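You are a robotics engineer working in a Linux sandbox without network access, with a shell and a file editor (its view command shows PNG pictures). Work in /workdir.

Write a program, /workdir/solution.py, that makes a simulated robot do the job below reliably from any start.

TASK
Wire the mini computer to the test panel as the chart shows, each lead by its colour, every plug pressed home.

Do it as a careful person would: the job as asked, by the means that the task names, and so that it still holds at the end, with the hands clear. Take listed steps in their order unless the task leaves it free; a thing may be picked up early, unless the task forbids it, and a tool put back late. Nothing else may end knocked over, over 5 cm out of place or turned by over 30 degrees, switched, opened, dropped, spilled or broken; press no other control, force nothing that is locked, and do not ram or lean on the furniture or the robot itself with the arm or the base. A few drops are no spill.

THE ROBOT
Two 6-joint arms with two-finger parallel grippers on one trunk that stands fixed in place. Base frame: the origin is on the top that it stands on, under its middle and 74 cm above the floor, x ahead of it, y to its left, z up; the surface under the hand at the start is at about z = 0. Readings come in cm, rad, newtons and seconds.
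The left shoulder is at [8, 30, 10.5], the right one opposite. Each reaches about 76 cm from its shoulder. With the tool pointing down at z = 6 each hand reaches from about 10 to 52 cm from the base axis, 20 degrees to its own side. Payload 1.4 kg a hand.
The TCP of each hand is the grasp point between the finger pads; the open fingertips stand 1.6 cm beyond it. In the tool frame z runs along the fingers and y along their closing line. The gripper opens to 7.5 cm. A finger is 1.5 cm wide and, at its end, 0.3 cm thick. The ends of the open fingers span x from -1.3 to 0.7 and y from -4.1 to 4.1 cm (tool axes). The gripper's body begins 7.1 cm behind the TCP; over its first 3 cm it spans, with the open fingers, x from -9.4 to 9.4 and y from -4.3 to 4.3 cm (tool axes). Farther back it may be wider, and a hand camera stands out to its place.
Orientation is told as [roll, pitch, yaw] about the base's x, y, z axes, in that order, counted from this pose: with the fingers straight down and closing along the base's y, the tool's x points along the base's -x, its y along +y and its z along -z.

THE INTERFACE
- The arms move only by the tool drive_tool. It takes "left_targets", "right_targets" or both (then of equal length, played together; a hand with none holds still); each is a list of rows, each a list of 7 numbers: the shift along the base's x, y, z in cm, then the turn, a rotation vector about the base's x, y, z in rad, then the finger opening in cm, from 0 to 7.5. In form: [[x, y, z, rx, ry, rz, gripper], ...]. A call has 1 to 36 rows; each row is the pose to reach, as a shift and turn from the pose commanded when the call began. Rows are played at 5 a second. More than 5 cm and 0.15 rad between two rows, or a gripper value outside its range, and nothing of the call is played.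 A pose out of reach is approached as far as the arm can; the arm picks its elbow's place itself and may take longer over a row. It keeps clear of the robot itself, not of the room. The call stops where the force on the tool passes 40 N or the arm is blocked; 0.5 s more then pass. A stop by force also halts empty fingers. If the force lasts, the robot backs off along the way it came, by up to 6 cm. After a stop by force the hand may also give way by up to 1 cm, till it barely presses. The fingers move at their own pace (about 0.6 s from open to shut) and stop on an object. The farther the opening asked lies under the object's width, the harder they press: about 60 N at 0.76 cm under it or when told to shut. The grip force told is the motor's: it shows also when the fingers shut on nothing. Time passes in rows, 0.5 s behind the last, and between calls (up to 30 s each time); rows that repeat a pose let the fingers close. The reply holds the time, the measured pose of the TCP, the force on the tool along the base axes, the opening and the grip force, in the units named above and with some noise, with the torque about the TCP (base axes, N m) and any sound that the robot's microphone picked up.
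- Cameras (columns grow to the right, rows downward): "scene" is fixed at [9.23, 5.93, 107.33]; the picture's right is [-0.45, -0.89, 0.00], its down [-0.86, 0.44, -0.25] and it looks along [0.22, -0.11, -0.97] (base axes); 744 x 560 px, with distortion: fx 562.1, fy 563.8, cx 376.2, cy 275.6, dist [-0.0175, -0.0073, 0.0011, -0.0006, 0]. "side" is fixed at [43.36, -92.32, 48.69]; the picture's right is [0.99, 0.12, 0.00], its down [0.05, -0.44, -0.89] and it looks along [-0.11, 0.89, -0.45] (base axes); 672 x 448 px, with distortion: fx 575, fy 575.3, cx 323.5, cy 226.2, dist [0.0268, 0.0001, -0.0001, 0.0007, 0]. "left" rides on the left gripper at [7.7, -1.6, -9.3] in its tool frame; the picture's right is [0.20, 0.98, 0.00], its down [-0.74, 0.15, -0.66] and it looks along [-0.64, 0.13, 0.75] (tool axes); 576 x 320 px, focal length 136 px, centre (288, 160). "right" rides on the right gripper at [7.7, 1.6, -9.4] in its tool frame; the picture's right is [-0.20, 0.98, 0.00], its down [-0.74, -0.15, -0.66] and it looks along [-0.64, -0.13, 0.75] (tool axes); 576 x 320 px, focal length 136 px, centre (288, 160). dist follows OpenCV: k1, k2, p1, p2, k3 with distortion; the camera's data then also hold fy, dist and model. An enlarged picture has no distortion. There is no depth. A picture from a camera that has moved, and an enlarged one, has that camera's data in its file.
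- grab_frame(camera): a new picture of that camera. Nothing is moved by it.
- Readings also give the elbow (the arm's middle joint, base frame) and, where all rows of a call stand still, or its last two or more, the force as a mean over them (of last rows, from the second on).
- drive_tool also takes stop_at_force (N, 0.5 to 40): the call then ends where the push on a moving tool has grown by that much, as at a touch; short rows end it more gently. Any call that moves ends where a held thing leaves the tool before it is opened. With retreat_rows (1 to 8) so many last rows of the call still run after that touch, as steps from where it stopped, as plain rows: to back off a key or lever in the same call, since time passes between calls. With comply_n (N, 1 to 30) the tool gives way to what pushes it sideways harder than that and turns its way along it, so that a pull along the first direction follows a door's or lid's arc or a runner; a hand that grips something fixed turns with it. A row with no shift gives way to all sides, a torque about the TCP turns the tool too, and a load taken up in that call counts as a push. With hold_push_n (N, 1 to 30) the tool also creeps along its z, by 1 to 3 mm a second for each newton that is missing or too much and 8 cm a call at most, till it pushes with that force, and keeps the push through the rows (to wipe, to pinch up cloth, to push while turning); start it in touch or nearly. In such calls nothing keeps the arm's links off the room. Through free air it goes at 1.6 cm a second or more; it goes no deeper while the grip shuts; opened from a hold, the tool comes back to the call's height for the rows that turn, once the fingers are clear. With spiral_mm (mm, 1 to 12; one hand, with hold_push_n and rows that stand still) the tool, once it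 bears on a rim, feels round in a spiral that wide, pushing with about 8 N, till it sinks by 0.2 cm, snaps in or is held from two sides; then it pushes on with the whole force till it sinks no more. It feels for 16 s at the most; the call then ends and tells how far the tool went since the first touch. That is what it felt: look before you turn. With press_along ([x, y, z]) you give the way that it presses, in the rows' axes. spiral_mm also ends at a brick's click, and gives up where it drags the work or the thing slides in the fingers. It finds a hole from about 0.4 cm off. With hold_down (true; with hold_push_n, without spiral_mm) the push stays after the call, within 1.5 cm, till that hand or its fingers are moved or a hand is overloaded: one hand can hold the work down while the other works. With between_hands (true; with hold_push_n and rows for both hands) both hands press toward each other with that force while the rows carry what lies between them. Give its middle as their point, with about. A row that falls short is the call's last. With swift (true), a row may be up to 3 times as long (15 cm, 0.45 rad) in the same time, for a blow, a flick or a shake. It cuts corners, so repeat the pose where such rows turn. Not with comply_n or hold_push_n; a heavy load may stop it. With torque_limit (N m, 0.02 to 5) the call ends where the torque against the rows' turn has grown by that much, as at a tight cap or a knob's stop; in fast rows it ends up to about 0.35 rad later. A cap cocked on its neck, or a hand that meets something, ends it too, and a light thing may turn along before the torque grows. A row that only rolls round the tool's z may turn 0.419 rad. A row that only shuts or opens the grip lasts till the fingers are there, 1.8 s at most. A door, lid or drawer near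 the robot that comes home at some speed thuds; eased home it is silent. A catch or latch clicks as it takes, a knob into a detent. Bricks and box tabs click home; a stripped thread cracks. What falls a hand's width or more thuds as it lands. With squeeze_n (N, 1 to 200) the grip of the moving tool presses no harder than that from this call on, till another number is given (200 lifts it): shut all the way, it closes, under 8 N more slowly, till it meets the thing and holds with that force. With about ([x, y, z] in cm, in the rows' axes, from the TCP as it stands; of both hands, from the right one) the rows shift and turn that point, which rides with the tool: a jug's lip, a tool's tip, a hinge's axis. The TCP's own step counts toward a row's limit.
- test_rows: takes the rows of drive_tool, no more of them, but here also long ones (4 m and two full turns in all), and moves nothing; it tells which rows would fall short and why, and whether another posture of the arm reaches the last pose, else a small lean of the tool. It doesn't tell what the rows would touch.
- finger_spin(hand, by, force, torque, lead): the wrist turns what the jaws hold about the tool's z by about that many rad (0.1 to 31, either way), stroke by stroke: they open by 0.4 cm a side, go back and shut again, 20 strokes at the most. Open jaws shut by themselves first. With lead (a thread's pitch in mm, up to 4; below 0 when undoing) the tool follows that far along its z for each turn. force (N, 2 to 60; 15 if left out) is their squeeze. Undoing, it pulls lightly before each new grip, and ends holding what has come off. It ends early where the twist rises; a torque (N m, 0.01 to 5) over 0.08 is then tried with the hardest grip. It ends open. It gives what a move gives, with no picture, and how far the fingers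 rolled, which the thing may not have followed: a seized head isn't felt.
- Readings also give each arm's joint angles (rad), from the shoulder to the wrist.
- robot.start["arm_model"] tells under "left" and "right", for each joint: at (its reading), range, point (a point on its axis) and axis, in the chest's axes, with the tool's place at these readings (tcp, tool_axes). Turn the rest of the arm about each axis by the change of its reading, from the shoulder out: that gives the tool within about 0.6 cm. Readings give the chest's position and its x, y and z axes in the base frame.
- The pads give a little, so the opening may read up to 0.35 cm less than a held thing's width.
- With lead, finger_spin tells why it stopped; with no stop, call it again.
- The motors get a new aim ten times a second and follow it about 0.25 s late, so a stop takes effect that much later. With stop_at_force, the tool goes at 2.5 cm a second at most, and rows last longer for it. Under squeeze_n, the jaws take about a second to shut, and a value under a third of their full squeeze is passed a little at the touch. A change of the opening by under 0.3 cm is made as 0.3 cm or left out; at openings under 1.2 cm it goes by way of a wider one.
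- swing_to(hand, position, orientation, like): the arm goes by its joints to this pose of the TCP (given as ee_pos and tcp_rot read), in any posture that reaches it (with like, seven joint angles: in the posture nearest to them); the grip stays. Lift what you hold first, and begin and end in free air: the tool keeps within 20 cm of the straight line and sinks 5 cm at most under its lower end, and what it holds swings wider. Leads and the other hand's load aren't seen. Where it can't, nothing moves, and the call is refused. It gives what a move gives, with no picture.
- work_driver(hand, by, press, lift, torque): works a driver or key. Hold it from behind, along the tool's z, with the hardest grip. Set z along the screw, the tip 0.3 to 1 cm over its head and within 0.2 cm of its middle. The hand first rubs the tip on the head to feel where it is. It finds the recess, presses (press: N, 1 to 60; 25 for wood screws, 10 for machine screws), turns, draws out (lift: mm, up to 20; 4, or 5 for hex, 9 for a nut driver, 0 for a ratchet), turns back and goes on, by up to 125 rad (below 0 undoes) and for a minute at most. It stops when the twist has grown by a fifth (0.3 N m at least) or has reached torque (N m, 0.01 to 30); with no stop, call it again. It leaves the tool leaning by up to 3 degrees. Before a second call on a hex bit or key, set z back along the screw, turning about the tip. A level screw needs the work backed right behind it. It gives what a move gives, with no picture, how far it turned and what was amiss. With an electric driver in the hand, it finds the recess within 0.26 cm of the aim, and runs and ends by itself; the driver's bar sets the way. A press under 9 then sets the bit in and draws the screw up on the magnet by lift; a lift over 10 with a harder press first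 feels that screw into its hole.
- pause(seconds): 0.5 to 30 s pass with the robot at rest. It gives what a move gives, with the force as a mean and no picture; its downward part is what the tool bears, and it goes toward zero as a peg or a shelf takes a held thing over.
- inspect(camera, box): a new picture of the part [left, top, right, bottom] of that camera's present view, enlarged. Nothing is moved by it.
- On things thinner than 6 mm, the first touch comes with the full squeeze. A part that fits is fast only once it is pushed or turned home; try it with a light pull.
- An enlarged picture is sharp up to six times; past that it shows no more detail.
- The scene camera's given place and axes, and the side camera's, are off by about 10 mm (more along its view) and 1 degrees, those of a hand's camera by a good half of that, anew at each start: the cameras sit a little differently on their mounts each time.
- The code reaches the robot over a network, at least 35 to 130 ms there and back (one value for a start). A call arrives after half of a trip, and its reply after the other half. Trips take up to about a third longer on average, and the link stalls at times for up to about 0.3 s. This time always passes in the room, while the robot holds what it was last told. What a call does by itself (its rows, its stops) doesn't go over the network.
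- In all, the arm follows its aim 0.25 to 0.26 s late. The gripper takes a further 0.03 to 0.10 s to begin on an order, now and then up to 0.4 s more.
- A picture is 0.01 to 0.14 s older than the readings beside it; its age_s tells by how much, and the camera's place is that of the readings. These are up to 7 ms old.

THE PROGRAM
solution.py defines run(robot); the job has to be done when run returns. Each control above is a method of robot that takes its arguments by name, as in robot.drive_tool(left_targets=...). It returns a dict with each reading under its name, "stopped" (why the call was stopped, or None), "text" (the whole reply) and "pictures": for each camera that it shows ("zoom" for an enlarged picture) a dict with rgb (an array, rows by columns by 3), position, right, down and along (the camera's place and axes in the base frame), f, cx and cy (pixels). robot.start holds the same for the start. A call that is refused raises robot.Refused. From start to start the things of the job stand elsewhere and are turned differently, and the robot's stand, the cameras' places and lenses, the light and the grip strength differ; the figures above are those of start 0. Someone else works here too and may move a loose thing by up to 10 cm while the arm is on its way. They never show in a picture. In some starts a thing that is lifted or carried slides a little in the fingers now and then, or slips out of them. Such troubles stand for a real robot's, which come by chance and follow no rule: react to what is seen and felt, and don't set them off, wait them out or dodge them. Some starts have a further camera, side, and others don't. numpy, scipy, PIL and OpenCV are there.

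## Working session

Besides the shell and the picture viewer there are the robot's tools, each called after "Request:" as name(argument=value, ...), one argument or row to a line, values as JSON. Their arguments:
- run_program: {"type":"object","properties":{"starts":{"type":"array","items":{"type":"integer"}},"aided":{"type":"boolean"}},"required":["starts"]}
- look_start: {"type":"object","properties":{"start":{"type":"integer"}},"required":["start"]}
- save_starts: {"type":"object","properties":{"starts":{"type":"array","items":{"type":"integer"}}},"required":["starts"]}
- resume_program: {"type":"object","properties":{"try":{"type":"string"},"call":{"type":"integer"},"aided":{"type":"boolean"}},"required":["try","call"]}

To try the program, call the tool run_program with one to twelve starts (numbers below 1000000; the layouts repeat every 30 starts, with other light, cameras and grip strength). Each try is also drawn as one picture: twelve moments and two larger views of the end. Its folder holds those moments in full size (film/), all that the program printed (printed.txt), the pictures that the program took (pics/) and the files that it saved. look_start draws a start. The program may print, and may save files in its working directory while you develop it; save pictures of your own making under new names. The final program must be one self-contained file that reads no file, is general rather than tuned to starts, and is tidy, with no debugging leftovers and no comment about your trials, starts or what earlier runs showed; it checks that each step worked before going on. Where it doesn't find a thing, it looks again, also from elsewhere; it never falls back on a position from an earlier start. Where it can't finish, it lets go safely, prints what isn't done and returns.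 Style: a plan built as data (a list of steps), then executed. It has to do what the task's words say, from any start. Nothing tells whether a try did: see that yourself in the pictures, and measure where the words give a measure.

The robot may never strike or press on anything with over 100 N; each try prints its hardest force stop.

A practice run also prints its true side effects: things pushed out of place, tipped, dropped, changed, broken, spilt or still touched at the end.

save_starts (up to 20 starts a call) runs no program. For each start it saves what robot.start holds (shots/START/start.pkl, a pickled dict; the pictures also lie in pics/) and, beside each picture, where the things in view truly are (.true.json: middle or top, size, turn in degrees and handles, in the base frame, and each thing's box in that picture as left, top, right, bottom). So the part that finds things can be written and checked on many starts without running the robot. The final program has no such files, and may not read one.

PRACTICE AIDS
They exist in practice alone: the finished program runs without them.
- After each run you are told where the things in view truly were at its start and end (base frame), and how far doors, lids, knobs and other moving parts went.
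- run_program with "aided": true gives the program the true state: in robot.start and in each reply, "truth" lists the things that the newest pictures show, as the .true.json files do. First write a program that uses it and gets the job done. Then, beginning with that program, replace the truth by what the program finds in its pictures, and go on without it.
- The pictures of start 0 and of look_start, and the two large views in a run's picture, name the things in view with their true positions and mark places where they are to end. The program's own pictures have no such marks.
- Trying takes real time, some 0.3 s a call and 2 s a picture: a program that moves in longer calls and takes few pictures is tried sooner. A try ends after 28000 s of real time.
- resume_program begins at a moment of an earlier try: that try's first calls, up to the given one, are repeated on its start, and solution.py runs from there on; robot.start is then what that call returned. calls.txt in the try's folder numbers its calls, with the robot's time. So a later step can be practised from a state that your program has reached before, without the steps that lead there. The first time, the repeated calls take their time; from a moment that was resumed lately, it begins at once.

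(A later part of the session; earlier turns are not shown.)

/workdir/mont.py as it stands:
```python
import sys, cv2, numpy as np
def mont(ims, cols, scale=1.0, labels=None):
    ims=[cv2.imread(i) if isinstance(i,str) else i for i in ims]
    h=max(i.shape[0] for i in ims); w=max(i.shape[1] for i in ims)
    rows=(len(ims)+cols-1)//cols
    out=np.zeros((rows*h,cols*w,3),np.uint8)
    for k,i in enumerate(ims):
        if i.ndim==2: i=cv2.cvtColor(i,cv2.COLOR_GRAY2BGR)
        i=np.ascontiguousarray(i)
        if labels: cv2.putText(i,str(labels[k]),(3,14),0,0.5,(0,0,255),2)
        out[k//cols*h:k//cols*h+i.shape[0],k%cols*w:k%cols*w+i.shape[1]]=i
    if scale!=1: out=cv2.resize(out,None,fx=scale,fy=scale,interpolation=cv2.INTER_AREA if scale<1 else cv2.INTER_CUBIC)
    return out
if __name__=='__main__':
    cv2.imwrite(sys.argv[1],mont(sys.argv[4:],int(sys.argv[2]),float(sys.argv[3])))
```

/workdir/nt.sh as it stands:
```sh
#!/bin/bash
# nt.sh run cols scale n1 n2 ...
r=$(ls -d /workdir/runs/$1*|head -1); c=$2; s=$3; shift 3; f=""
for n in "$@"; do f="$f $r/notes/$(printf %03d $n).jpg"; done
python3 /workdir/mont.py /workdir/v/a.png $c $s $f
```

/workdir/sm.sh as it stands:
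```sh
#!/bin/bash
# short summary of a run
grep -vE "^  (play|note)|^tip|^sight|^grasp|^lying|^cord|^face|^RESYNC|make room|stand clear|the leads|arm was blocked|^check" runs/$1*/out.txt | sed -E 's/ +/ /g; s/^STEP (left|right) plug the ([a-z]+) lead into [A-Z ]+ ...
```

```bash
cd /workdir; for r in 023_start34 023_start48 023_start50; do echo "=== $r"; ./sm.sh $r 130; done
```

```text
=== 023_start34
STEP left measure the fingers 0.0 | fingers 0.844 [ 84.13 106.68 121.93] | STEP left find the sockets 7.0 | STEP right measure the fingers 0.0 | fingers 0.867 [ 91.8 106.38 116.06] | STEP right find the sockets 22.0 | STEP left find the way that the device faces 15.0 | STEP left find the plugs 15.0 | survey 2 black 0.77 (22.9 32.0) 81 green 0.81 (34.6 37.0) 83 red 0.88 (13.0 25.7) 89 white 0.84 (30.4 25.1) 75 yellow 0.81 (17.2 3 | SHIFT white 0 2.712 | grip -0.1 [ 0.01 -0.25 -0.04] | bed [26.88 24.62 0.5 ] 63.025 5.281 | laid 1.5 | survey 1 black 0.78 (22.8 32.1) 81 green 0.82 (34.4 37.5) 89 red 0.55 (13.0 25.7) 89 white 0.87 (26.7 26.1) 75 yellow 0.55 (17.2 3 | survey 2 black 0.79 (22.9 32.1) 81 green 0.81 (34.5 37.6) 89 red 0.88 (13.0 25.7) 89 white 0.89 (26.8 26.2) 75 yellow 0.82 (17.2 3 | SHIFT green 0 2.418 | grip -0.05 [ 0. -0. 0.11] | bed [27.63 36.45 0.55] 91.673 4.072 | laid 1.9 | survey 1 black 0.79 (22.9 32.1) 81 green 0.83 (28.5 36.5) 89 red 0.55 (13.0 25.7) 89 white 0.88 (26.8 26.2) 75 yellow 0.55 (17.2 3 | survey 2 black 0.79 (22.9 32.1) 81 green 0.82 (28.5 36.5) 89 red 0.88 (13.0 25.7) 89 white 0.87 (26.7 26.1) 75 yellow 0.83 (17.2 3 | 
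left white 94.9 | grip -0.14 [-0.05 -0.45 -0.31] | held 0.775 [ 0.06 0.01 -0.01 0.82 -0.73 0.63] | DONE white snap | 
left green 135.0 | grip -0.06 [ 0.05 -0.26 0.02] | held 0.847 [ 0.13 0.02 -0.09 -0.32 -0.31 0.71] | DONE green snap | 
left black 175.8 | grip -0.05 [-0.16 -0.38 -0.15] | held 0.732 [-0.33 0.02 0.2 0.17 -0.98 1. ] | DONE black snap | 
left yellow 225.1 | survey 2 red 0.87 (13.0 25.7) 89 yellow 0.83 (17.2 31.7) 81 | SHIFT yellow 0 2.274 | grip -0.11 [ 0.06 -0.04 -0.23] | bed [25.75 30.49 0.6 ] 77.349 4.619 | laid 1.34 | survey 1 red 0.55 (13.0 25.7) 89 yellow 0.84 (27.0 31.4) 59 | grip -0.11 [-0.07 0.03 0.19] | held 0.681 [ 0.12 -0.02 -0.04 0.6 -0.65 0.2 ] | DONE yellow snap | 
left red 301.5 | survey 2 red 0.87 (13.0 25.7) 89 |  test left hand would fall short: row 6 (row 6: the arm would meet the robot's body; short by 0.8 cm and 0.052 rad; no clear postu |  test left hand would fall short: row 6 (row 6: the arm would meet the robot's body; short by 0.8 cm and 0.07 rad; no clear postur | SHIFT red 3 5.584 | grip -0.34 [0.02 0.02 0.12] | bed [26.31 17.12 0.5 ] 34.377 3.125 | laid 0.2 | survey 1 red 0.67 (26.0 17.9) 36 | grip -0.1 [ 0.11 -0.08 0.12] | held 0.734 [ 0.16 -0.02 -0.06 -0.52 -0.96 -0.6 ] | DONE red snap | STEP left check the plugs 375.4 | STEP right find the way that the device faces 29.4 | STEP right find the plugs 29.4 | survey 2 black 0.78 (11.7 -28.9) -105 green 0.79 (26.4 -28.5) -90 red 0.83 (13.8 -35.4) -83 white 0.82 (29.8 -37.2) -90 yellow 0.7 | 
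right green 385.2 | grip -0.05 [-0.08 -0.06 0.04] | held 0.904 [ 0.06 -0.02 0. 0.44 -0.97 -1.13] | felt -0.229 | DONE green snap | 
right white 432.1 | grip -0.14 [-0.06 0.33 -0. ] | held 0.561 [ 0.09 -0.01 -0.04 -0.6 -0.32 -0.33] | DONE white snap | 
right yellow 490.2 | survey 2 black 0.78 (11.8 -28.6) -105 red 0.83 (13.8 -35.3) -83 yellow 0.81 (19.5 -32.7) -83 | SHIFT yellow 0 2.037 | grip -0.02 [ 0.18 -0.02 -0.37] | bed [ 24.59 -32.45 0.6 ] -91.673 4.263 | laid 1.36 | survey 1 black 0.55 (11.8 -28.6) -105 red 0.55 (13.8 -35.3) -83 yellow 0.83 (25.9 -33.4) -75 | grip -0.12 [-0.1 0.09 -0.02] | held 0.766 [ 0.05 0.01 -0.02 -0.58 -0.42 -0.03] | DONE yellow snap | 
right black 561.5 | survey 2 black 0.75 (11.8 -28.6) -105 red 0.83 (13.8 -35.3) -83 | SHIFT black 12 1.443 | grip -0.3 [ 0.01 -0.45 -0.47] | bed [ 24.59 -36.45 0.57] -91.673 3.81 | laid 0.19 | survey 2 black 0.77 (20.0 -28.1) -81 red 0.84 (14.7 -32.1) -120 | SHIFT black 0 2.264 | grip -0.05 [ 0.05 0.27 -0.15] | bed [ 21.77 -17.12 0.57] -34.377 2.259 | laid 1.1 | survey 2 black 0.68 (22.6 -17.1) -21 red 0.85 (14.0 -32.4) -96 | grip -0.05 [-0.18 -0.07 -0.05] | held 0.932 [-0.05 -0. 0.06 -0.1 1.47 -0.33] | DONE black snap | 
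right red 663.9 | survey 2 red 0.85 (14.0 -32.4) -96 |  test right hand would fall short: row 4, 6 (row 4: the arm would meet the robot's body; short by 2.2 cm and 0.035 rad; no clear p | SHIFT red 9 2.629 | grip -0.35 [ 0.11 -0.02 -0.25] | bed [ 24.59 -36.45 0.5 ] -91.673 3.103 | laid 0.19 | survey 1 red 0.82 (21.6 -31.8) -105 | grip -0.1 [ 0.12 -0.07 0.31] | held 0.875 [ 0.1 -0.01 0.07 -0.69 -1.92 -0.34] | DONE red snap | STEP right check the plugs 734.0 | STEP left check the plugs once more 380.9 | 
=== 023_start48
STEP left measure the fingers 0.0 | fingers 0.778 [ 86.58 108.03 118.72] | STEP left find the sockets 7.0 | STEP right measure the fingers 0.0 | fingers 0.881 [ 91.67 112.89 127.52] | STEP right find the sockets 21.9 | STEP left find the way that the device faces 14.7 | STEP left find the plugs 14.7 | survey 2 black 0.79 (24.1 40.8) 96 green 0.56 (38.9 39.8) 89 red 0.88 (12.3 29.9) 96 white 0.85 (29.2 26.1) 96 yellow 0.80 (21.9 3 | SHIFT green 0 2.469 | grip -0.04 [ 0.11 -0.14 0.08] | bed [32.71 36.45 0.55] 91.673 4.981 | laid 1.89 | survey 1 black 0.79 (24.1 40.8) 96 green 0.84 (31.0 37.3) 83 red 0.55 (12.3 29.9) 96 white 0.84 (29.1 26.2) 96 yellow 0.55 (21.9 3 | survey 2 black 0.80 (24.1 40.7) 96 green 0.83 (31.0 37.3) 83 red 0.89 (12.3 29.9) 96 white 0.85 (29.1 26.2) 96 yellow 0.80 (21.9 3 | 
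left white 64.7 | grip -0.11 [-0.06 -0.21 -0.12] | held 0.698 [0.24 0.03 0.01 0.15 2.03 0.81] | felt -0.238 | DONE white snap | 
left green 111.8 | grip -0.06 [0. 0.12 0.04] | held 0.846 [ 0.23 0.02 -0.07 0.25 -0.69 0.55] | DONE green snap | 
left black 151.6 | grip -0.06 [0.15 0.09 0.03] | held 0.867 [ 0.03 -0.01 -0.05 0.44 0.52 0.2 ] | DONE black snap | 
left yellow 189.9 | grip -0.11 [-0.08 -0.11 0.02] | held 0.527 [ 0.02 -0.01 -0.02 1.28 -0.49 -0.05] | held 0.676 [ 0.01 0. -0.01 0.36 -0. 0.09] | DONE yellow snap | 
left red 258.7 | survey 2 red 0.88 (12.3 29.8) 96 |  test left hand would fall short: row 4, 6 (row 4: the arm would meet the robot's body; short by 5.4 cm and 0.087 rad; no clear po |  test left hand would fall short: row 6 (row 6: the arm would meet the robot's body; short by 0.3 cm and 0.017 rad; no clear postu | SHIFT red 7 10.414 | grip -0.33 [ 0.35 -0.06 -0.51] | bed [24.83 28.49 0.5 ] 77.349 5.241 | laid 0.21 | survey 2 red 0.85 (22.6 26.2) 96 | grip -0.03 [ 0.03 -0.74 -0.18] | held 0.636 [ 0.32 -0. 0.05 -5.74 0.79 -0.1 ] | DONE red snap | STEP left check the plugs 327.2 | STEP right find the way that the device faces 29.7 | STEP right find the plugs 29.7 | survey 2 black 0.76 (27.3 -22.7) -90 green 0.59 (39.1 -25.0) -98 red 0.86 (15.5 -33.3) -90 white 0.76 (30.5 -37.0) -96 yellow 0.75 | SHIFT green 11 4.67 | grip -0.33 [ 0.03 -0.11 -0.17] | bed [ 26.44 -32.45 0.55] -91.673 2.948 | laid 0.21 | survey 1 black 0.75 (27.3 -22.7) -90 green 0.59 (35.7 -23.4) -30 red 0.55 (15.5 -33.3) -90 white 0.78 (30.4 -36.9) -90 yellow 0.63 | survey 2 black 0.76 (27.3 -22.8) -90 green 0.64 (35.7 -23.4) -30 red 0.87 (15.5 -33.3) -90 white 0.72 (30.5 -36.9) -90 yellow 0.76 | SHIFT green 0 2.941 | SETBACK the plug is not where it was | survey 4 black 0.75 (27.3 -22.7) -90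 green 0.61 (35.9 -24.1) -30 red 0.86 (15.5 -33.3) -90 white 0.79 (30.5 -36.8) -90 yellow 0.80 | SHIFT green 1 1.525 | grip -0.33 [ 0.1 -0.11 -0.21] | bed [ 25.37 -16.84 0.55] -48.701 1.479 | laid 0.21 | survey 1 black 0.74 (27.4 -22.7) -90 green 0.55 (27.0 -14.9) -15 red 0.55 (15.5 -33.3) -90 white 0.78 (30.5 -36.8) -90 yellow 0.69 | survey 2 black 0.75 (27.3 -22.7) -90 green 0.67 (26.8 -15.9) -15 red 0.86 (15.5 -33.1) -90 white 0.79 (30.5 -36.8) -90 yellow 0.75 | 
right white 424.7 | grip -0.11 [-0.04 0.3 0.03] | held 0.811 [-0.01 -0. -0.07 -1.21 -0.75 -0.1 ] | DONE white snap | 
right green 465.6 | grip 0.15 [-0.37 0.59 -0.36] | SETBACK the fingers did not close on the lead alone | 
right green 481.8 | survey 2 black 0.77 (27.2 -22.5) -90 green 0.56 (26.3 -14.9) 0 red 0.87 (15.5 -33.0) -90 yellow 0.76 (21.7 -35.0) -105 | SHIFT green 4 1.689 | grip -0.33 [-0.16 0.69 -0.54] | bed [ 31.37 -12.84 0.55] -48.701 1.758 | laid 0.21 | survey 2 black 0.76 (27.2 -22.7) -90 green 0.80 (36.2 -7.5) 6 red 0.87 (15.5 -32.9) -90 yellow 0.76 (21.8 -35.3) -98 | grip -0.06 [0.02 0.11 0.13] | held 0.866 [ 0.23 0. -0.17 1.63 -0.19 -0.4 ] | DONE green snap | 
right black 555.7 | STOP stopped in row 6 (right hand): the force on the tool passed its limit at 40 N (the readings are from after the stop); the com | grip -0.06 [ 0.03 0.15 -0.17] | held 0.833 [-0.04 0.01 0.02 -0.38 -0.11 0.04] | DONE black snap | 
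right red 594.8 | survey 2 red 0.87 (15.5 -32.9) -90 yellow 0.78 (21.8 -35.3) -98 | SHIFT red 8 6.141 |  test right hand would fall short: row 3 (row 3: the arm would meet the robot's body; short by 0.6 cm and 0.052 rad; no clear post |  test right hand would fall short: row 4 (row 4: the arm would meet the robot's body; short by 0.4 cm and 0.035 rad; no clear post |  test right hand would fall short: row 2, 4 (row 2: the arm would meet the robot's body; short by 2.1 cm and 0.035 rad; no clear p | grip -0.41 [ 0.17 -0.08 -0.33] | STOP stopped in row 4 (right hand): the held thing left the tool; the commanded pose is now the measured one | SETBACK stopped in row 4 (right hand): the held thing left the tool; the commanded pose is now the measured one | 
right red 618.6 | survey 2 red 0.87 (15.4 -32.7) -90 yellow 0.76 (21.7 -35.3) -98 |  test right hand would fall short: row 6 (row 6: the arm would meet the robot's body; short by 1.3 cm and 0.087 rad; no clear post | SHIFT red 8 5.305 |  test right hand would fall short: row 3 (row 3: the arm would meet the robot's body; short by 0.4 cm and 0.035 rad; no clear post |  test right hand would fall short: row 3 (row 3: the arm would meet the robot's body; short by 0.3 cm and 0.017 rad; no clear post |  test right hand would fall short: row 2, 4 (row 2: the arm would meet the robot's body; short by 1.8 cm and 0.017 rad; no clear p | grip -0.33 [ 0.17 -0.06 -0.29] | bed [ 27.94 -32.45 0.5 ] -91.673 4.722 | laid 0.19 | SETBACK something holds the hand up | 
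right red 645.0 | survey 1 red 0.83 (26.1 -28.2) -105 yellow 0.67 (22.1 -34.1) -105 | grip -0.13 [-0.05 0.27 -0.11] | held 0.887 [ 0.36 0.02 0.01 -0.53 -0.23 0.55] | DONE red snap | 
right yellow 692.8 | grip -0.13 [-0.05 0.2 0.03] | held 0.877 [ 0.05 -0. -0.06 -0.64 -0.87 -0.53] | DONE yellow snap | STEP right check the plugs 734.3 | STEP left check the plugs once more 333.2 | 
=== 023_start50
STEP left measure the fingers 0.0 | fingers 0.832 [ 82.54 104.46 114.11] | STEP left find the sockets 7.2 | STEP right measure the fingers 0.0 | fingers 0.877 [ 77.36 97.29 108.28] | STEP right find the sockets 21.9 | STEP left find the way that the device faces 14.9 | STEP left find the plugs 14.9 | survey 2 black 0.75 (14.3 22.0) 105 green 0.81 (34.2 21.1) 89 red 0.86 (11.8 12.8) 96 white 0.81 (40.6 13.2) 89 yellow 0.82 (35.2  | SHIFT yellow 0 2.384 | grip -0.1 [0.01 0.04 0.05] | bed [30.7 30.45 0.6 ] 91.673 3.536 | laid 1.35 | survey 1 black 0.55 (14.3 22.0) 105 green 0.69 (34.3 21.0) 89 red 0.55 (11.8 12.8) 96 white 0.82 (40.6 13.3) 89 yellow 0.81 (30.7  | survey 2 black 0.71 (14.4 21.9) 105 green 0.81 (34.3 21.2) 89 red 0.85 (11.9 12.8) 96 white 0.82 (40.6 13.3) 89 yellow 0.81 (30.7  | SHIFT white 14 4.576 | grip -0.54 [-0.05 0.2 -0.74] | grip -0.54 [-0.04 0.21 -0.54] | SETBACK the fingers did not close on the lead alone | survey 1 black 0.55 (14.4 21.9) 105 green 0.58 (34.3 21.1) 96 red 0.55 (11.9 12.8) 96 white 0.81 (40.9 13.3) 89 yellow 0.82 (30.7  | survey 2 black 0.73 (14.4 22.0) 105 green 0.68 (34.2 21.2) 96 red 0.84 (11.9 12.8) 96 white 0.81 (40.8 13.3) 89 yellow 0.82 (30.7  | SHIFT white 14 4.792 | grip -0.54 [-0.29 0.08 -0.5 ] | grip -0.54 [-0.02 0.36 -0.29] | SETBACK the fingers did not close on the lead alone | survey 2 black 0.76 (14.4 21.9) 105 green 0.62 (33.4 21.3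) 96 red 0.84 (11.9 12.8) 96 white 0.85 (39.8 13.6) 89 yellow 0.80 (30.0  | 
left white 131.7 | SHIFT white 14 4.309 | grip -0.3 [-0.15 0.15 -0.43] | bed [28.13 12.84 0.5 ] 48.701 3.847 | laid 0.24 | survey 1 black 0.55 (14.4 21.9) 105 green 0.73 (34.1 21.3) 96 red 0.55 (11.9 12.8) 96 white 0.77 (32.3 4.6) 23 yellow 0.82 (30.4 2 | grip -0.11 [-0.09 -0.09 -0.09] | held 0.609 [ 0.12 0.03 0.03 1. -0.43 0.86] | DONE white snap | 
left green 200.3 | grip -0.06 [ 0.09 -0.07 0.05] | held 0.713 [ 0.35 -0.04 -0.13 0.07 -0.44 -0.28] | DONE green snap | 
left yellow 239.1 | grip -0.1 [ 0.03 -0.01 0.03] | held 0.89 [ 0.04 0. -0.07 0.44 -0.44 0.69] | DONE yellow snap | 
left black 278.7 | survey 2 black 0.75 (14.4 22.0) 105 red 0.84 (11.8 12.8) 96 |  test left hand would fall short: row 6 (row 6: the arm would meet the robot's body; short by 0.8 cm and 0.07 rad; no clear postur | SHIFT black 1 4.277 | grip -0.35 [-0.08 0.05 0.23] | bed [20.63 18.84 0.57] 48.701 6.627 | laid 0.19 | survey 2 black 0.69 (21.0 21.1) 51 red 0.85 (11.9 12.8) 96 | HIGH 0.315 | grip -0.04 [ 0.01 -0.08 0. ] | held 0.927 [ 0.11 -0.01 -0.21 -0.33 1.93 0.42] | DONE black snap | 
left red 353.6 | survey 2 red 0.77 (11.9 12.8) 96 | SHIFT red 1 6.154 | SETBACK the cord is not where it was | 
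left red 362.7 | survey 2 red 0.79 (11.9 12.8) 96 | SHIFT red 4 8.594 | SETBACK the cord is not where it was | 
left red 373.2 | survey 2 red 0.78 (11.9 12.8) 96 | SHIFT red 0 1.779 | grip -0.09 [ 0.02 0.11 -0.03] | bed [20.38 13.12 0.5 ] 34.377 6.591 | laid 1.51 | survey 2 red 0.87 (22.9 14.2) 51 | grip -0.11 [-0.1 -0.16 -0.11] | held 0.944 [ 0.08 0.01 0.03 0.05 -0.41 0.17] | DONE red snap | STEP left check the plugs 452.3 | STEP right find the way that the device faces 29.9 | STEP right find the plugs 29.9 | survey 2 black 0.78 (25.5 -37.3) -75 green 0.77 (35.3 -40.2) -81 red 0.83 (16.0 -44.9) -83 white 0.82 (40.1 -41.9) -75 yellow 0.79 | SHIFT yellow 0 1.568 | grip -0.07 [ 0.09 -0.55 -0.43] | bed [ 29.2 -32.49 0.6 ] -77.349 3.291 | laid 1.46 | survey 1 black 0.77 (25.5 -37.3) -75 green 0.81 (29.3 -42.5) -81 red 0.55 (16.0 -44.9) -83 white 0.85 (40.1 -40.6) -66 yellow 0.83 | survey 2 black 0.74 (25.6 -37.4) -75 green 0.82 (29.4 -42.6) -81 red 0.83 (16.0 -44.8) -83 white 0.83 (40.1 -40.5) -66 yellow 0.84 | SHIFT white 3 4.141 | grip -0.27 [ 0.1 0.12 -0.27] | bed [ 32.2 -26.49 0.5 ] -77.349 4.422 | laid 0.24 | survey 1 black 0.63 (24.8 -35.8) -59 green 0.82 (29.4 -42.5) -83 red 0.55 (16.0 -44.8) -83 white 0.83 (34.5 -28.4) -36 yellow 0.84 | survey 2 black 0.69 (24.7 -34.8) -59 green 0.83 (29.4 -42.5) -83 red 0.80 (15.9 -43.5) -83 white 0.83 (34.4 -28.4) -36 yellow 0.75 | 
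right white 528.2 | grip -0.11 [ 0.12 -0. 0.14] | held 0.525 [ 0. 0.01 -0.05 0.38 -0.58 0.03] | DONE white snap | 
right black 566.7 | grip -0.04 [-0.06 -0.16 -0.21] | held 0.773 [-0.46 -0.02 0.25 -0.37 -2.05 -0.74] | SETBACK the plug sits askew in the fingers | bed [ 20.76 -17.12 0.57] -34.377 3.923 | laid 1.11 | 
right black 594.0 | survey 2 black 0.64 (19.4 -17.1) 15 green 0.82 (29.5 -42.5) -81 red 0.79 (15.9 -43.1) -83 yellow 0.82 (30.2 -36.8) -83 | SHIFT black 0 1.693 | grip -0.04 [-0.13 0.05 -0.09] | bed [ 31.84 -16.62 0.57] -63.025 2.866 | laid 1.11 | survey 2 black 0.58 (31.5 -16.8) 0 green 0.81 (29.5 -42.7) -83 red 0.79 (15.9 -43.0) -83 yellow 0.81 (30.3 -37.1) -83 | grip -0.04 [-0.3 0.13 -0.12] | held 0.758 [-0.34 0. 0.15 -0.36 1.11 0.06] | DONE black snap | 
right green 667.2 | grip -0.06 [0. 0.09 0.01] | held 0.774 [-0.15 -0.01 0.04 1.14 -0.04 -0.41] | DONE green snap | 
right yellow 702.4 | grip -0.1 [-0.07 -0.01 0. ] | held 0.683 [ 0.04 -0.01 -0.05 -1.3 -0.97 -0.22] | DONE yellow snap | 
right red 740.1 | survey 2 red 0.76 (15.9 -43.0) -83 | SHIFT red 0 2.435 | grip -0.09 [ 0.01 0.15 -0.03] | bed [ 25.09 -36.45 0.5 ] -91.673 2.47 | laid 1.51 | survey 1 red 0.84 (26.4 -38.0) -75 | grip -0.09 [-0.22 0.07 0.12] | held 0.85 [-0.02 -0.01 -0. 0.66 -0.88 -0.37] | DONE red snap | STEP right check the plugs 807.6 | STEP left check the plugs once more 458.4 | 
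```

View /workdir/runs/023_start48/film.png

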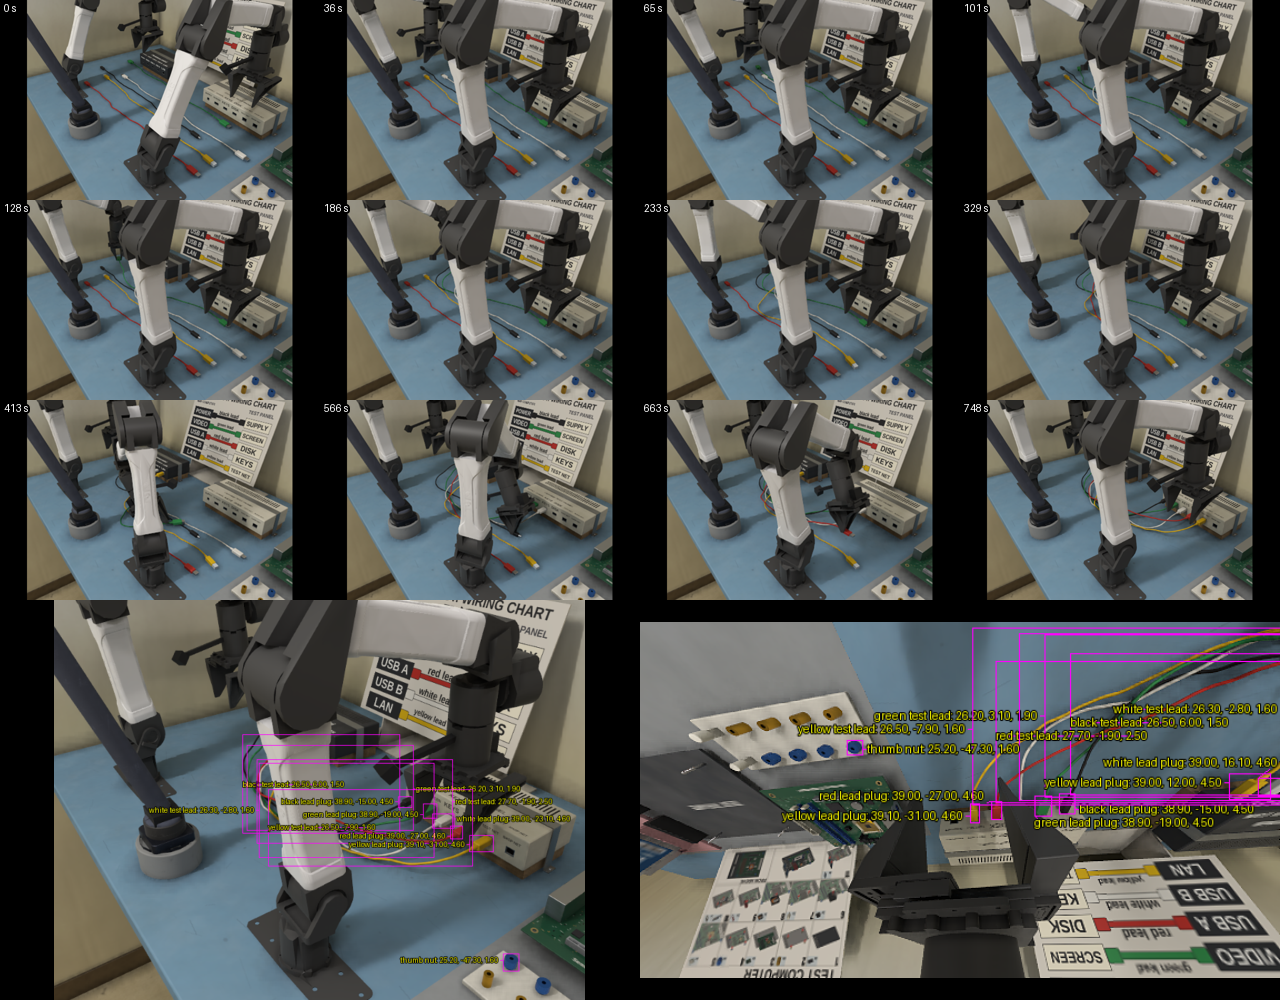

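```bash
cd /workdir; f=$(ls runs/023_start48*/out.txt); awk '/STEP right plug the black/,/DONE black/' $f | cut -c1-210 | head -30; echo ......; awk '/STEP right plug the red/,/DONE red/' $f | cut -c1-210 | head -75
```

```text
STEP right plug the black lead into SUPPLY 555.7 wall 1423/58
  play right 14 t 559.1 at [ 27.36 -21.56   6.84] err [ 0.46  0.02  0.64 -0.11 -0.03 -0.7 ] F [0.0, -0.9, 1.5] gap 2.77  wall 1428/58
  note 93 plug black 0.88 keep 86
lying 0.812 [ 26.96 -22.87   0.57] [  0.08   0.18 -89.55]
grasp [ 0.   -0.46  0.15]
  play right 13 t 562.5 at [ 26.84 -21.79   3.74] err [ 0.36 -0.1   0.08 -0.98  0.06 -0.45] F [-0.5, -0.6, -0.3] gap 2.48  wall 1434/58
  note 94 plug black 0.74 keep 87
lying 0.816 [ 26.82 -23.2    0.57] [  0.1    0.36 -89.9 ]
  play right 13 t 564.2 at [ 26.86 -21.85   1.83] err [ 0.54  0.11  0.4  -1.17 -0.49  0.07] F [-2.6, -1.1, 0.8] gap 2.48  wall 1439/58
STOP stopped in row 6 (right hand): the force on the tool passed its limit at 40 N (the readings are from after the stop); the commanded pose is now the measured one
  play right 4 t 565.8 at [ 26.8  -21.92   1.85] err [-0.06 -0.07  0.02 -0.1   0.24 -0.18] F [-2.1, -1.7, -0.1] gap 1.09  wall 1443/58
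grip -0.06 [ 0.03  0.15 -0.17]
  play right 5 t 567.4 at [ 26.66 -22.02   7.3 ] err [-0.16 -0.16 -0.53 -1.07  1.63 -0.5 ] F [0.3, -0.2, -1.4] gap 1.09  wall 1452/58
  play right 14 t 570.8 at [ 26.89 -14.98   8.45] err [-0.34 -0.7  -0.07 -1.66 -0.03 -1.66] F [-2.4, -2.2, -1.6] gap 1.09  wall 1469/58
  note 95 plug black 0.83 keep 88
held 0.833 [-0.04  0.01  0.02 -0.38 -0.11  0.04]
  play right 5 t 572.4 at [ 34.28 -14.48   6.16] err [-0.43  0.21  0.17 -0.07  0.44 -0.15] F [0.5, 1.9, 0.9] gap 1.09  wall 1479/58
  note 96 face 14/14 keep 89
sight 14
  play right 12 t 575.6 at [ 35.69 -14.91   5.78] err [-0.2  -0.13 -0.26 -1.01 -0.01 -0.46] F [-0.6, 0.0, -0.2] gap 1.09  wall 1494/58
  note 97 face 12/12 keep 90
sight 12
tip [-1.2  -0.22 -0.15 -0.53 -0.12  0.15]
  play right 11 t 578.6 at [ 35.87 -14.74   5.84] err [-0.27 -0.11 -0.33 -1.03  0.12 -0.3 ] F [-1.5, -0.4, -0.3] gap 1.09  wall 1506/59
tip [-1.03 -0.   -0.13 -0.19  0.12  0.25]
  play right 11 t 581.4 at [ 36.1  -14.77   5.99] err [-0.19 -0.13 -0.27 -0.93  0.02 -0.22] F [-0.6, -0.8, -1.0] gap 1.09  wall 1519/59
tip [-0.79 -0.01  0.03  0.05 -0.06  0.16]
  play right 12 t 584.3 at [ 36.92 -14.78   6.02] err [-0.62 -0.06 -0.26 -0.74  0.55 -0.05] F [0.1, 0.0, -0.9] gap 1.09  wall 1535/59
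tip [ 0.02  0.04 -0.    0.17  0.51  0.19]
  play right 11 t 587.1 at [ 36.95 -14.76   5.97] err [-0.17 -0.09 -0.33 -0.89  0.11 -0.29] F [-0.5, 1.4, -0.5] gap 1.09  wall 1543/59
......
STEP right plug the red lead into DISK 594.8 wall 1561/59
  play right 7 t 596.7 at [ 33.47 -30.69  13.18] err [ 0.47 -0.21  0.18 -1.1  -1.58 -1.38] F [-4.3, 0.5, -2.2] gap 7.5  wall 1563/59
  note 98 survey keep 91
  play right 5 t 598.6 at [ 21.1  -30.75  12.24] err [ 1.1  -0.27  0.24 -0.92 -1.47 -0.79] F [3.0, 0.3, 1.7] gap 7.5  wall 1567/59
  note 99 survey keep 92
survey 2 red 0.87 (15.5 -32.9) -90 yellow 0.78 (21.8 -35.3) -98
  note 100 trace keep 92
SHIFT red 8 6.141
  play right 17 t 603.5 at [ 15.75 -20.89   6.83] err [ 0.33 -0.1   0.63  1.65 -0.38 -1.41] F [-0.3, -0.8, 1.5] gap 1.78  wall 1575/60
  note 101 cord 0.78 keep 93
cord 0.785 [ 14.36 -21.24   0.  ] -94.011
  test right hand would fall short: row 3 (row 3: the arm would meet the robot's body; short by 0.6 cm and 0.052 rad; no clear posture reaches the 
  test right hand would fall short: row 4 (row 4: the arm would meet the robot's body; short by 0.4 cm and 0.035 rad; no clear posture reaches the 
  test right hand would fall short: row 2, 4 (row 2: the arm would meet the robot's body; short by 2.1 cm and 0.035 rad; no clear posture reaches t
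grasp [ 0.2   0.45 -3.05]
  play right 14 t 607.1 at [ 15.45 -20.81   3.85] err [ 0.45 -0.26  0.25  0.86 -0.59 -0.79] F [-1.1, -0.2, -0.2] gap 1.78  wall 1580/60
  play right 11 t 609.9 at [ 15.19 -20.78   3.61] err [ 0.49 -0.19  0.19  1.   -0.78 -0.77] F [-0.4, -0.7, -0.5] gap 1.78  wall 1583/60
  note 102 cord 0.90 keep 94
cord 0.905 [ 14.22 -21.23   0.  ] -94.011
  play right 13 t 613.2 at [ 14.79 -20.79   2.09] err [ 0.66 -0.11  0.79  1.12 -1.33 -0.48] F [0.4, 1.3, 5.6] gap 1.78  wall 1589/60
  play right 4 t 614.7 at [ 14.7  -20.82   2.07] err [ 0.57 -0.14  0.77  1.   -1.12 -0.52] F [0.6, 1.4, 3.6] gap 0.13  wall 1595/60
grip -0.41 [ 0.17 -0.08 -0.33]
  play right 6 t 616.1 at [ 16.09 -20.07   7.79] err [-0.37  0.06 -2.74  0.24  0.07 -0.82] F [0.3, 1.3, -1.0] gap 0.0  wall 1601/60
STOP stopped in row 4 (right hand): the held thing left the tool; the commanded pose is now the measured one
SETBACK stopped in row 4 (right hand): the held thing left the tool; the commanded pose is now the measured one
  play right 4 t 617.7 at [ 16.04 -20.07   7.79] err [-0.05  0.    0.   -0.06  0.1   0.07] F [0.3, 0.5, 0.1] gap 1.3  wall 1603/60
  play right 2 t 618.6 at [ 16.41 -19.9    9.96] err [-0.14  0.2  -0.5  -0.4   0.46 -0.1 ] F [-0.2, 1.4, -1.3] gap 1.3  wall 1604/60
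STEP right plug the red lead into DISK 618.6 wall 1604/60
  play right 15 t 622.2 at [ 32.26 -30.43  13.13] err [-0.74  0.05  0.13 -0.69  0.56  0.97] F [-4.4, 0.2, -1.6] gap 7.5  wall 1610/60
  note 103 survey keep 95
  play right 5 t 624.1 at [ 20.32 -30.39  12.17] err [ 0.32  0.09  0.17 -0.51 -0.4   0.7 ] F [2.1, 1.4, 2.1] gap 7.5  wall 1614/60
  note 104 survey keep 96
survey 2 red 0.87 (15.4 -32.7) -90 yellow 0.76 (21.7 -35.3) -98
  note 105 trace keep 96
  test right hand would fall short: row 6 (row 6: the arm would meet the robot's body; short by 1.3 cm and 0.087 rad; no clear posture reaches the 
SHIFT red 8 5.305
  play right 16 t 628.9 at [ 15.36 -20.51   6.58] err [-0.16  0.08  0.38  0.58  0.05 -0.78] F [0.4, 0.4, 2.1] gap 1.78  wall 1623/61
  note 106 cord 0.54 keep 97
cord 0.539 [ 14.3  -20.95   0.  ] -90.573
  test right hand would fall short: row 3 (row 3: the arm would meet the robot's body; short by 0.4 cm and 0.035 rad; no clear posture reaches the 
  test right hand would fall short: row 3 (row 3: the arm would meet the robot's body; short by 0.3 cm and 0.017 rad; no clear posture reaches the 
  test right hand would fall short: row 2, 4 (row 2: the arm would meet the robot's body; short by 1.8 cm and 0.017 rad; no clear posture reaches t
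grasp [ 0.2   0.45 -3.05]
  play right 14 t 632.6 at [ 14.86 -20.56   3.55] err [-0.09 -0.06 -0.04 -0.02  0.24  0.1 ] F [1.7, -0.3, -0.9] gap 1.78  wall 1630/61
  note 107 cord 0.92 keep 98
cord 0.917 [ 14.24 -20.95   0.  ] -94.584
  play right 13 t 635.9 at [ 14.65 -20.57   2.1 ] err [-0.   -0.09  0.61 -0.57 -0.16  0.33] F [0.9, 2.0, 3.5] gap 1.78  wall 1635/61
  play right 4 t 637.4 at [ 14.7  -20.56   2.04] err [ 0.05 -0.08  0.55 -0.52 -0.37  0.26] F [0.6, 1.2, 1.9] gap 0.21  wall 1640/62
grip -0.33 [ 0.17 -0.06 -0.29]
  play right 6 t 639.2 at [ 16.42 -19.8   10.26] err [-0.44  0.14 -0.5  -0.32  0.33 -0.2 ] F [-1.1, 0.1, -1.3] gap 0.19  wall 1649/62
bed [ 27.94 -32.45   0.5 ] -91.673 4.722
  play right 11 t 642.1 at [ 27.49 -16.56   3.29] err [-0.1   0.41  0.65  0.51 -0.06 -0.31] F [-1.4, -0.2, 1.5] gap 0.19  wall 1668/62
laid 0.19
  play right 4 t 643.6 at [ 27.45 -16.62   3.25] err [-0.14  0.35  0.61  0.51 -0.06 -0.31] F [-0.3, 1.2, 1.9] gap 1.47  wall 1676/62
  play right 4 t 645.0 at [ 30.14 -15.35   8.44] err [-0.28  0.38 -0.79 -0.09  0.81 -0.13] F [-1.0, -0.4, -1.4] gap 1.47  wall 1682/62
SETBACK something holds the hand up
STEP right plug the red lead into DISK 645.0 wall 1682/62
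  play right 15 t 648.6 at [ 33.08 -30.67  12.77] err [ 0.08 -0.19 -0.23 -0.69  0.96  0.92] F [3.1, 0.2, 2.2] gap 7.5  wall 1686/62
  note 108 survey keep 99
survey 1 red 0.83 (26.1 -28.2) -105 yellow 0.67 (22.1 -34.1) -105
  play right 17 t 653.3 at [ 26.08 -26.92   6.47] err [-0.03  0.1   0.27  0.85  0.03  0.09] F [0.8, -0.5, 1.8] gap 3.17  wall 1692/62
  note 109 plug red 0.93 keep 100
lying 0.878 [ 26.18 -29.03   0.35] [   1.86    0.3  -107.02]
grasp [ 0.   -0.46  0.3 ]
  play right 13 t 656.7 at [ 26.   -27.87   3.34] err [-0.13 -0.01 -0.1   0.02  0.32  0.19] F [0.5, -0.4, -0.1] gap 3.17  wall 1698/63
  note 110 plug red 0.89 keep 101
lying 0.904 [ 26.05 -28.97   0.46] [   1.08    0.46 -106.86]
  play right 12 t 659.8 at [ 26.32 -27.82   1.8 ] err [ 0.15 -0.02  0.32 -0.35 -0.45  0.03] F [-0.1, -0.6, 3.4] gap 3.17  wall 1703/63
  play right 4 t 661.4 at [ 26.34 -27.8    1.79] err [ 0.17  0.    0.31 -0.35 -0.55  0.08] F [0.2, 0.6, 2.5] gap 1.47  wall 1709/63
grip -0.13 [-0.05  0.27 -0.11]
  play right 5 t 662.9 at [ 25.63 -28.     6.93] err [-0.4  -0.2  -0.55 -0.74  0.83  0.3 ] F [-0.4, -1.0, -1.3] gap 1.47  wall 1716/63
  play right 15 t 666.5 at [ 25.43 -26.22   7.53] err [-0.66  0.01 -0.36 -0.48  1.38 -0.78] F [-1.7, 1.2, -2.2] gap 1.47  wall 1741/63
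  note 111 plug red 0.89 keep 102
held 0.887 [ 0.36  0.02  0.01 -0.53 -0.23  0.55]
  play right 5 t 668.1 at [ 32.88 -26.12   5.34] err [-0.28  0.44 -0.06  0.55  1.34  0.43] F [2.7, 0.9, 1.0] gap 1.47  wall 1755/63
```

```bash
cd /workdir; f=$(ls runs/023_start50*/out.txt); awk '/STEP left make room at the white/,/STEP left plug the green/' $f | cut -c1-190 | grep -v "survey\|note.*plug" | head -100
```

```text
STEP left make room at the white plug 58.9 wall 100/12
  play left 2 t 61.9 at [32.87 22.57 13.06] err [-0.13 -0.01  0.06 -0.45 -0.23  0.91] F [-0.9, 0.8, -0.3] gap 7.51  wall 103/12
  play left 5 t 65.3 at [20.54 22.68 12.02] err [ 0.54  0.1   0.02  0.51 -0.4  -0.36] F [2.6, 0.0, 0.8] gap 7.51  wall 109/14
  note 10 trace keep 12
SHIFT white 14 4.576
  play left 17 t 72.1 at [38.83 -4.19  4.66] err [-0.58 -0.13 -1.39  0.78  1.67  0.34] F [4.7, -6.3, 1.0] gap 1.84  wall 120/16
  note 11 cord 0.81 keep 13
cord 0.81 [38.03 -4.43  0.  ] 90.573
grasp [0.18 0.   3.14]
  play left 14 t 75.7 at [37.26 -4.19  3.24] err [-0.14  0.03 -0.39  0.24  0.21 -0.04] F [-0.7, 0.4, -1.3] gap 1.84  wall 127/17
  note 12 cord 0.72 keep 14
cord 0.724 [37.41 -4.44  0.  ] 90.573
  play left 12 t 78.7 at [37.23 -4.2   2.41] err [-0.    0.03  0.72 -0.28 -0.66 -0.09] F [-0.6, 0.9, 2.7] gap 1.84  wall 137/17
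  play left 4 t 80.3 at [37.19 -4.23  2.39] err [-0.04  0.    0.7  -0.17 -0.66 -0.09] F [-0.8, 1.0, 0.6] gap 0.0  wall 141/17
grip -0.54 [-0.05  0.2  -0.74]
  play left 4 t 81.8 at [37.24 -4.2   2.4 ] err [ 0.01  0.03  0.71 -0.28 -0.66 -0.03] F [-0.8, -0.5, 1.2] gap 1.81  wall 146/17
  play left 11 t 84.6 at [37.24 -4.22  2.35] err [ 0.    0.01  1.11 -0.28 -0.83 -0.09] F [2.3, -3.9, 5.6] gap 1.81  wall 155/17
  play left 4 t 86.2 at [37.23 -4.22  2.19] err [-0.01  0.01  0.95 -0.28 -0.83 -0.09] F [-0.9, 2.0, 0.4] gap 0.0  wall 163/17
grip -0.54 [-0.04  0.21 -0.54]
  play left 4 t 87.7 at [37.25 -4.2   2.17] err [ 0.01  0.03  0.93 -0.4  -0.72 -0.09] F [-3.0, 3.4, 2.0] gap 1.81  wall 168/17
SETBACK the fingers did not close on the lead alone
  play left 4 t 89.1 at [36.11 -4.3  10.97] err [ 0.55 -0.05  0.62 -1.25 -1.18 -0.36] F [-3.7, 5.3, -2.6] gap 1.81  wall 171/17
STEP left make room at the white plug 89.1 wall 171/17
  play left 15 t 92.7 at [33.08 22.67 12.8 ] err [ 0.08  0.09 -0.2   0.92  0.79 -0.92] F [3.1, -0.7, 1.5] gap 7.51  wall 176/17
  play left 2 t 95.3 at [33.1  22.63 12.79] err [ 0.1   0.05 -0.21  0.8   0.68 -0.63] F [2.8, -2.6, 2.4] gap 7.51  wall 182/18
  play left 5 t 98.5 at [20.48 22.84 12.06] err [ 0.48  0.26  0.06  0.51 -0.57 -0.36] F [2.5, 0.0, 1.3] gap 7.51  wall 188/20
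  note 16 trace keep 17
SHIFT white 14 4.792
  play left 17 t 104.5 at [39.41 -4.22  4.98] err [-0.62 -0.21 -1.07  0.8   1.48 -0.  ] F [4.2, -5.7, 2.0] gap 1.81  wall 200/22
  note 17 cord 0.49 keep 18
cord 0.487 [43.58 -4.27  0.  ] 106.043
grasp [0.32 0.   2.84]
  play left 14 t 108.2 at [42.27 -3.82  2.59] err [-0.21  0.17 -0.82  0.64  0.61 -0.07] F [-1.2, 1.3, -1.2] gap 2.11  wall 207/22
  play left 11 t 111.0 at [42.46 -4.01  3.42] err [-0.17  0.09 -0.56  0.45  0.37 -0.  ] F [-1.4, 1.3, -1.9] gap 2.11  wall 210/22
  note 18 cord 0.53 keep 19
cord 0.533 [44.83 -3.91  0.  ] 118.075
  play left 14 t 114.4 at [44.42 -4.17  2.39] err [-0.01 -0.35  0.48 -0.75 -0.4  -0.42] F [-1.4, 1.3, 0.7] gap 2.11  wall 216/22
  play left 4 t 116.0 at [44.26 -4.05  2.1 ] err [-0.17 -0.23  0.19 -0.21  0.11 -0.37] F [2.1, -3.8, 1.9] gap 0.0  wall 218/22
grip -0.54 [-0.29  0.08 -0.5 ]
  play left 4 t 117.5 at [44.95 -3.97  2.38] err [ 0.52 -0.15  0.47 -0.3  -1.54 -0.06] F [1.6, -2.1, 0.8] gap 1.78  wall 220/22
  play left 11 t 120.3 at [44.7  -3.88  2.37] err [ 0.26 -0.05  0.91 -0.46 -1.28 -0.01] F [-3.6, 3.3, -0.7] gap 1.81  wall 225/22
  play left 4 t 121.9 at [44.54 -3.72  1.99] err [ 0.1   0.11  0.53  0.02 -0.78 -0.07] F [-1.7, 1.9, 1.1] gap 0.0  wall 227/22
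grip -0.54 [-0.02  0.36 -0.29]
  play left 4 t 123.5 at [45.05 -3.75  2.31] err [ 0.61  0.08  0.85 -0.19 -2.1   0.12] F [-1.2, 4.3, 0.9] gap 1.78  wall 229/22
SETBACK the fingers did not close on the lead alone
  play left 4 t 125.2 at [44.45 -7.62  9.81] err [ 0.68 -0.49 -0.11 -0.79 -1.38 -0.17] F [-1.7, 3.0, -1.8] gap 1.81  wall 231/22
STEP left plug in the leads 125.2 wall 231/22
  play left 14 t 128.6 at [33.21 22.66 12.85] err [ 0.21  0.08 -0.15  0.63  0.45 -1.09] F [3.2, -0.3, 1.4] gap 7.51  wall 236/22
  play left 5 t 131.7 at [20.45 22.82 12.04] err [ 0.45  0.24  0.04  0.51 -0.57 -0.47] F [1.7, 0.7, 0.3] gap 7.51  wall 242/24
STEP left plug the white lead into USB B 131.7 wall 245/26
  note 21 trace keep 21
SHIFT white 14 4.309
  play left 17 t 138.3 at [38.55 -3.94  4.84] err [-0.46 -0.15 -1.21  1.05  1.8   0.23] F [3.9, -6.1, 2.5] gap 1.81  wall 254/26
  note 22 cord 0.82 keep 22
cord 0.822 [38.31 -4.1   0.  ] 90.573
grasp [0.18 0.   3.14]
  play left 14 t 141.8 at [37.53 -3.66  2.84] err [-0.15  0.19 -0.65  0.74  0.52  0.05] F [-2.9, 1.4, -0.8] gap 1.81  wall 262/26
  play left 11 t 144.6 at [37.74 -3.92  3.57] err [-0.04  0.06 -0.38  0.29  0.19 -0.15] F [1.0, 0.1, 0.1] gap 1.81  wall 266/27
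  note 23 cord 0.71 keep 23
cord 0.71 [37.77 -4.11  0.  ] 90.573
  play left 13 t 148.0 at [37.54 -4.    2.07] err [-0.01 -0.05  0.3  -0.15 -0.33 -0.16] F [-2.9, 4.2, -0.5] gap 1.81  wall 274/27
  play left 4 t 149.5 at [37.55 -4.    2.07] err [ 0.   -0.05  0.3  -0.15 -0.33 -0.16] F [-2.0, 2.3, 0.1] gap 0.24  wall 278/27
grip -0.3 [-0.15  0.15 -0.43]
  play left 8 t 151.7 at [32.74 -3.94 11.  ] err [ 0.08  0.04 -0.61  0.92  0.93 -0.56] F [3.7, -5.2, 1.8] gap 0.24  wall 287/27
bed [28.13 12.84  0.5 ] 48.701 3.847
  play left 13 t 155.2 at [14.94 -4.95  3.3 ] err [ 0.1   0.06  0.63 -0.33 -0.39  0.62] F [0.0, -0.6, 0.8] gap 0.24  wall 306/27
laid 0.24
  play left 4 t 156.8 at [15.   -5.11  3.3 ] err [ 0.16 -0.1   0.63 -0.73 -0.42  0.62] F [0.5, -0.4, 0.4] gap 1.54  wall 312/27
  play left 4 t 158.1 at [14.06 -3.97  9.64] err [ 0.34  0.08 -0.72  0.7  -0.23 -0.07] F [0.8, 1.1, -2.4] gap 1.54  wall 315/27
  play left 21 t 162.9 at [32.9  22.71 12.15] err [-0.1   0.13 -0.85  0.92  1.19 -0.98] F [0.1, -1.0, -1.9] gap 7.45  wall 321/27
  play left 10 t 167.1 at [31.05  4.    6.87] err [-0.17 -0.12  0.67 -0.62  0.54 -0.61] F [0.4, -1.1, 2.0] gap 2.89  wall 328/29
lying 0.846 [30.59  3.87  0.99] [-6.76 -1.25 27.  ]
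grasp [ 0.   -0.46  0.  ]
  play left 13 t 170.5 at [29.39  3.48  4.22] err [-0.06 -0.04 -0.18  0.33  0.24 -0.06] F [1.5, -0.7, 0.1] gap 2.89  wall 334/29
lying 0.771 [30.25  4.16  1.19] [-7.99 -1.48 26.82]
  play left 13 t 173.8 at [29.22  3.71  2.49] err [ 0.03 -0.03  0.16  0.01 -0.24 -0.16] F [0.2, -0.9, 2.0] gap 2.89  wall 340/29
  play left 4 t 175.4 at [29.17  3.71  2.48] err [-0.02 -0.03  0.15  0.09 -0.19 -0.22] F [0.0, -0.3, -0.3] gap 1.49  wall 343/29
grip -0.11 [-0.09 -0.09 -0.09]
  play left 5 t 176.9 at [28.59  4.66  7.4 ] err [-0.2   0.14 -0.87  0.92  0.3  -0.12] F [-1.2, 1.6, -3.1] gap 1.49  wall 349/29
  play left 6 t 178.7 at [27.41  4.57  9.41] err [-0.09  0.12 -0.02  0.2  -1.03  0.8 ] F [-2.7, 2.6, -2.4] gap 1.49  wall 357/29
held 0.609 [ 0.12  0.03  0.03  1.   -0.43  0.86]
  play left 5 t 180.4 at [34.57  4.24  7.46] err [-0.36 -0.35  0.15 -0.71  1.14 -0.15] F [1.2, -2.4, 1.8] gap 1.49  wall 365/29
  note 28 face 12/12 keep 28
sight 12
  play left 11 t 183.3 at [35.26  4.91  6.61] err [-0.13  0.12 -0.3   0.35  0.39  0.15] F [0.3, 0.3, -0.3] gap 1.49  wall 374/29
  note 29 face 12/12 keep 29
sight 12
tip [-0.77  0.22 -0.07  0.03  0.06  0.41]
  play left 11 t 186.3 at [35.19  4.72  6.7 ] err [-0.13  0.07 -0.27  0.33  0.35 -0.04] F [-0.4, 0.0, -0.8] gap 1.49  wall 384/29
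tip [-0.82 -0.02  0.01 -0.02 -0.01 -0.13]
  play left 11 t 189.1 at [36.02  4.72  6.71] err [-0.21  0.04 -0.32  0.41  0.46 -0.01] F [-0.2, 0.3, -0.7] gap 1.49  wall 393/29
tip [ 0.01 -0.02 -0.04  0.08  0.1  -0.01]
  play left 11 t 191.8 at [36.04  4.68  6.74] err [-0.11  0.03 -0.25  0.33  0.24 -0.  ] F [0.2, -0.3, -1.3] gap 1.49  wall 399/29
  play left 1 t 192.6 at [36.05  4.7   6.73] err [-0.12  0.09 -0.29  0.32  0.36 -0.  ] F [-0.6, 1.0, -1.2] gap 1.49  wall 400/29
tip [ 0.04 -0.05 -0.02  0.09 -0.01 -0.02]
  play left 18 t 196.8 at [36.91  4.64  6.7 ] err [ 0.73  0.01 -0.31 -0.02 -1.15  0.76] F [2.3, -1.1, -2.5] gap 1.49 snap wall 410/29
  play left 1 t 197.5 at [36.98  4.71  6.69] err [-0.06  0.14 -0.3   0.43  0.25  0.17] F [0.6, -1.0, -1.5] gap 1.49  wall 412/29
tip [ 1.    0.   -0.   -0.12 -1.7   0.79]
DONE white snap
  play left 4 t 199.1 at [36.97  4.7   6.69] err [-0.07  0.13 -0.3   0.43  0.25  0.17] F [-0.3, -0.5, -0.5] gap 2.78  wall 415/29
```

```bash
cd /workdir; ./nt.sh 023_start50 3 0.8 10 11 12 17 18 23; cat devlog.py | head -60
```

```text
import numpy as np, cv2, os, pickle, time
np.set_printoptions(precision=2,suppress=True,linewidth=220)
S=dict(n=0,k=0,on=False,out=None,notes=[])
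def begin():
    S.update(on=True,out=open('out.txt','w'),n=0,k=0); os.makedirs('notes',exist_ok=True); os.makedirs('keep',exist_ok=True)
T0=time.time()
def CLOCK(): return '%.0f/%.0f'%(time.time()-T0,time.process_time())
def LOG(*a):
    if S['out']: print(*[round(float(x),3) if isinstance(x,(float,np.floating)) else x for x in a],file=S['out'],flush=True)
def NOTE(tag,view,px):
    im=view.rgb[...,::-1].clip(0,255).astype(np.uint8).copy()
    for p in px:
        if 0<=p[0]<view.width-1 and 0<=p[1]<view.height-1: im[int(round(p[1])),int(round(p[0]))]=(255,0,255)
    cv2.putText(im,'%d %s'%(S['n'],tag),(3,14),0,.5,(0,255,255),1)
    if S['on']: cv2.imwrite('notes/%03d.jpg'%S['n'],im,[1,92]); LOG('  note',S['n'],tag,'keep',S['k']-1)
    else: S['notes'].append(im)
    S['n']+=1
def KEEP(arm,view):
    if not S['on']: return
    r={k:v for k,v in arm.reply.items() if k not in('pictures','arm_model')}
    pickle.dump(dict(jpg=cv2.imencode('.png',view.rgb.astype(np.uint8))[1],focal=view.focal,centre=view.centre,pose=view.pose,mat=view.mat,hidden=cv2.imencode('.png',view.hidden.astype(np.uint8))[1],name=arm.name,in_camera=arm.in_camera,tool=arm.pose,gap=arm.gap,reply=r),open('keep/%03d.pkl'%S['k'],'wb')); S['k']+=1
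def TRUTH(arm,colour=None): return [t for t in arm.reply.get('truth',[]) if 'plug' in t['name'] and (colour is None or colour in t['name'])]
def load(run,k):
    import core,glob
    d=pickle.load(open(glob.glob(f'/workdir/runs/{run}*')[0]+'/keep/%03d.pkl'%k,'rb'))
    v=core.View(cv2.imdecode(d['jpg'],1),d['focal'],d['centre'],d['pose'],d['mat']); v.hidden=cv2.imdecode(d['hidden'],0).astype(np.float32); v.d=d
    return v
```

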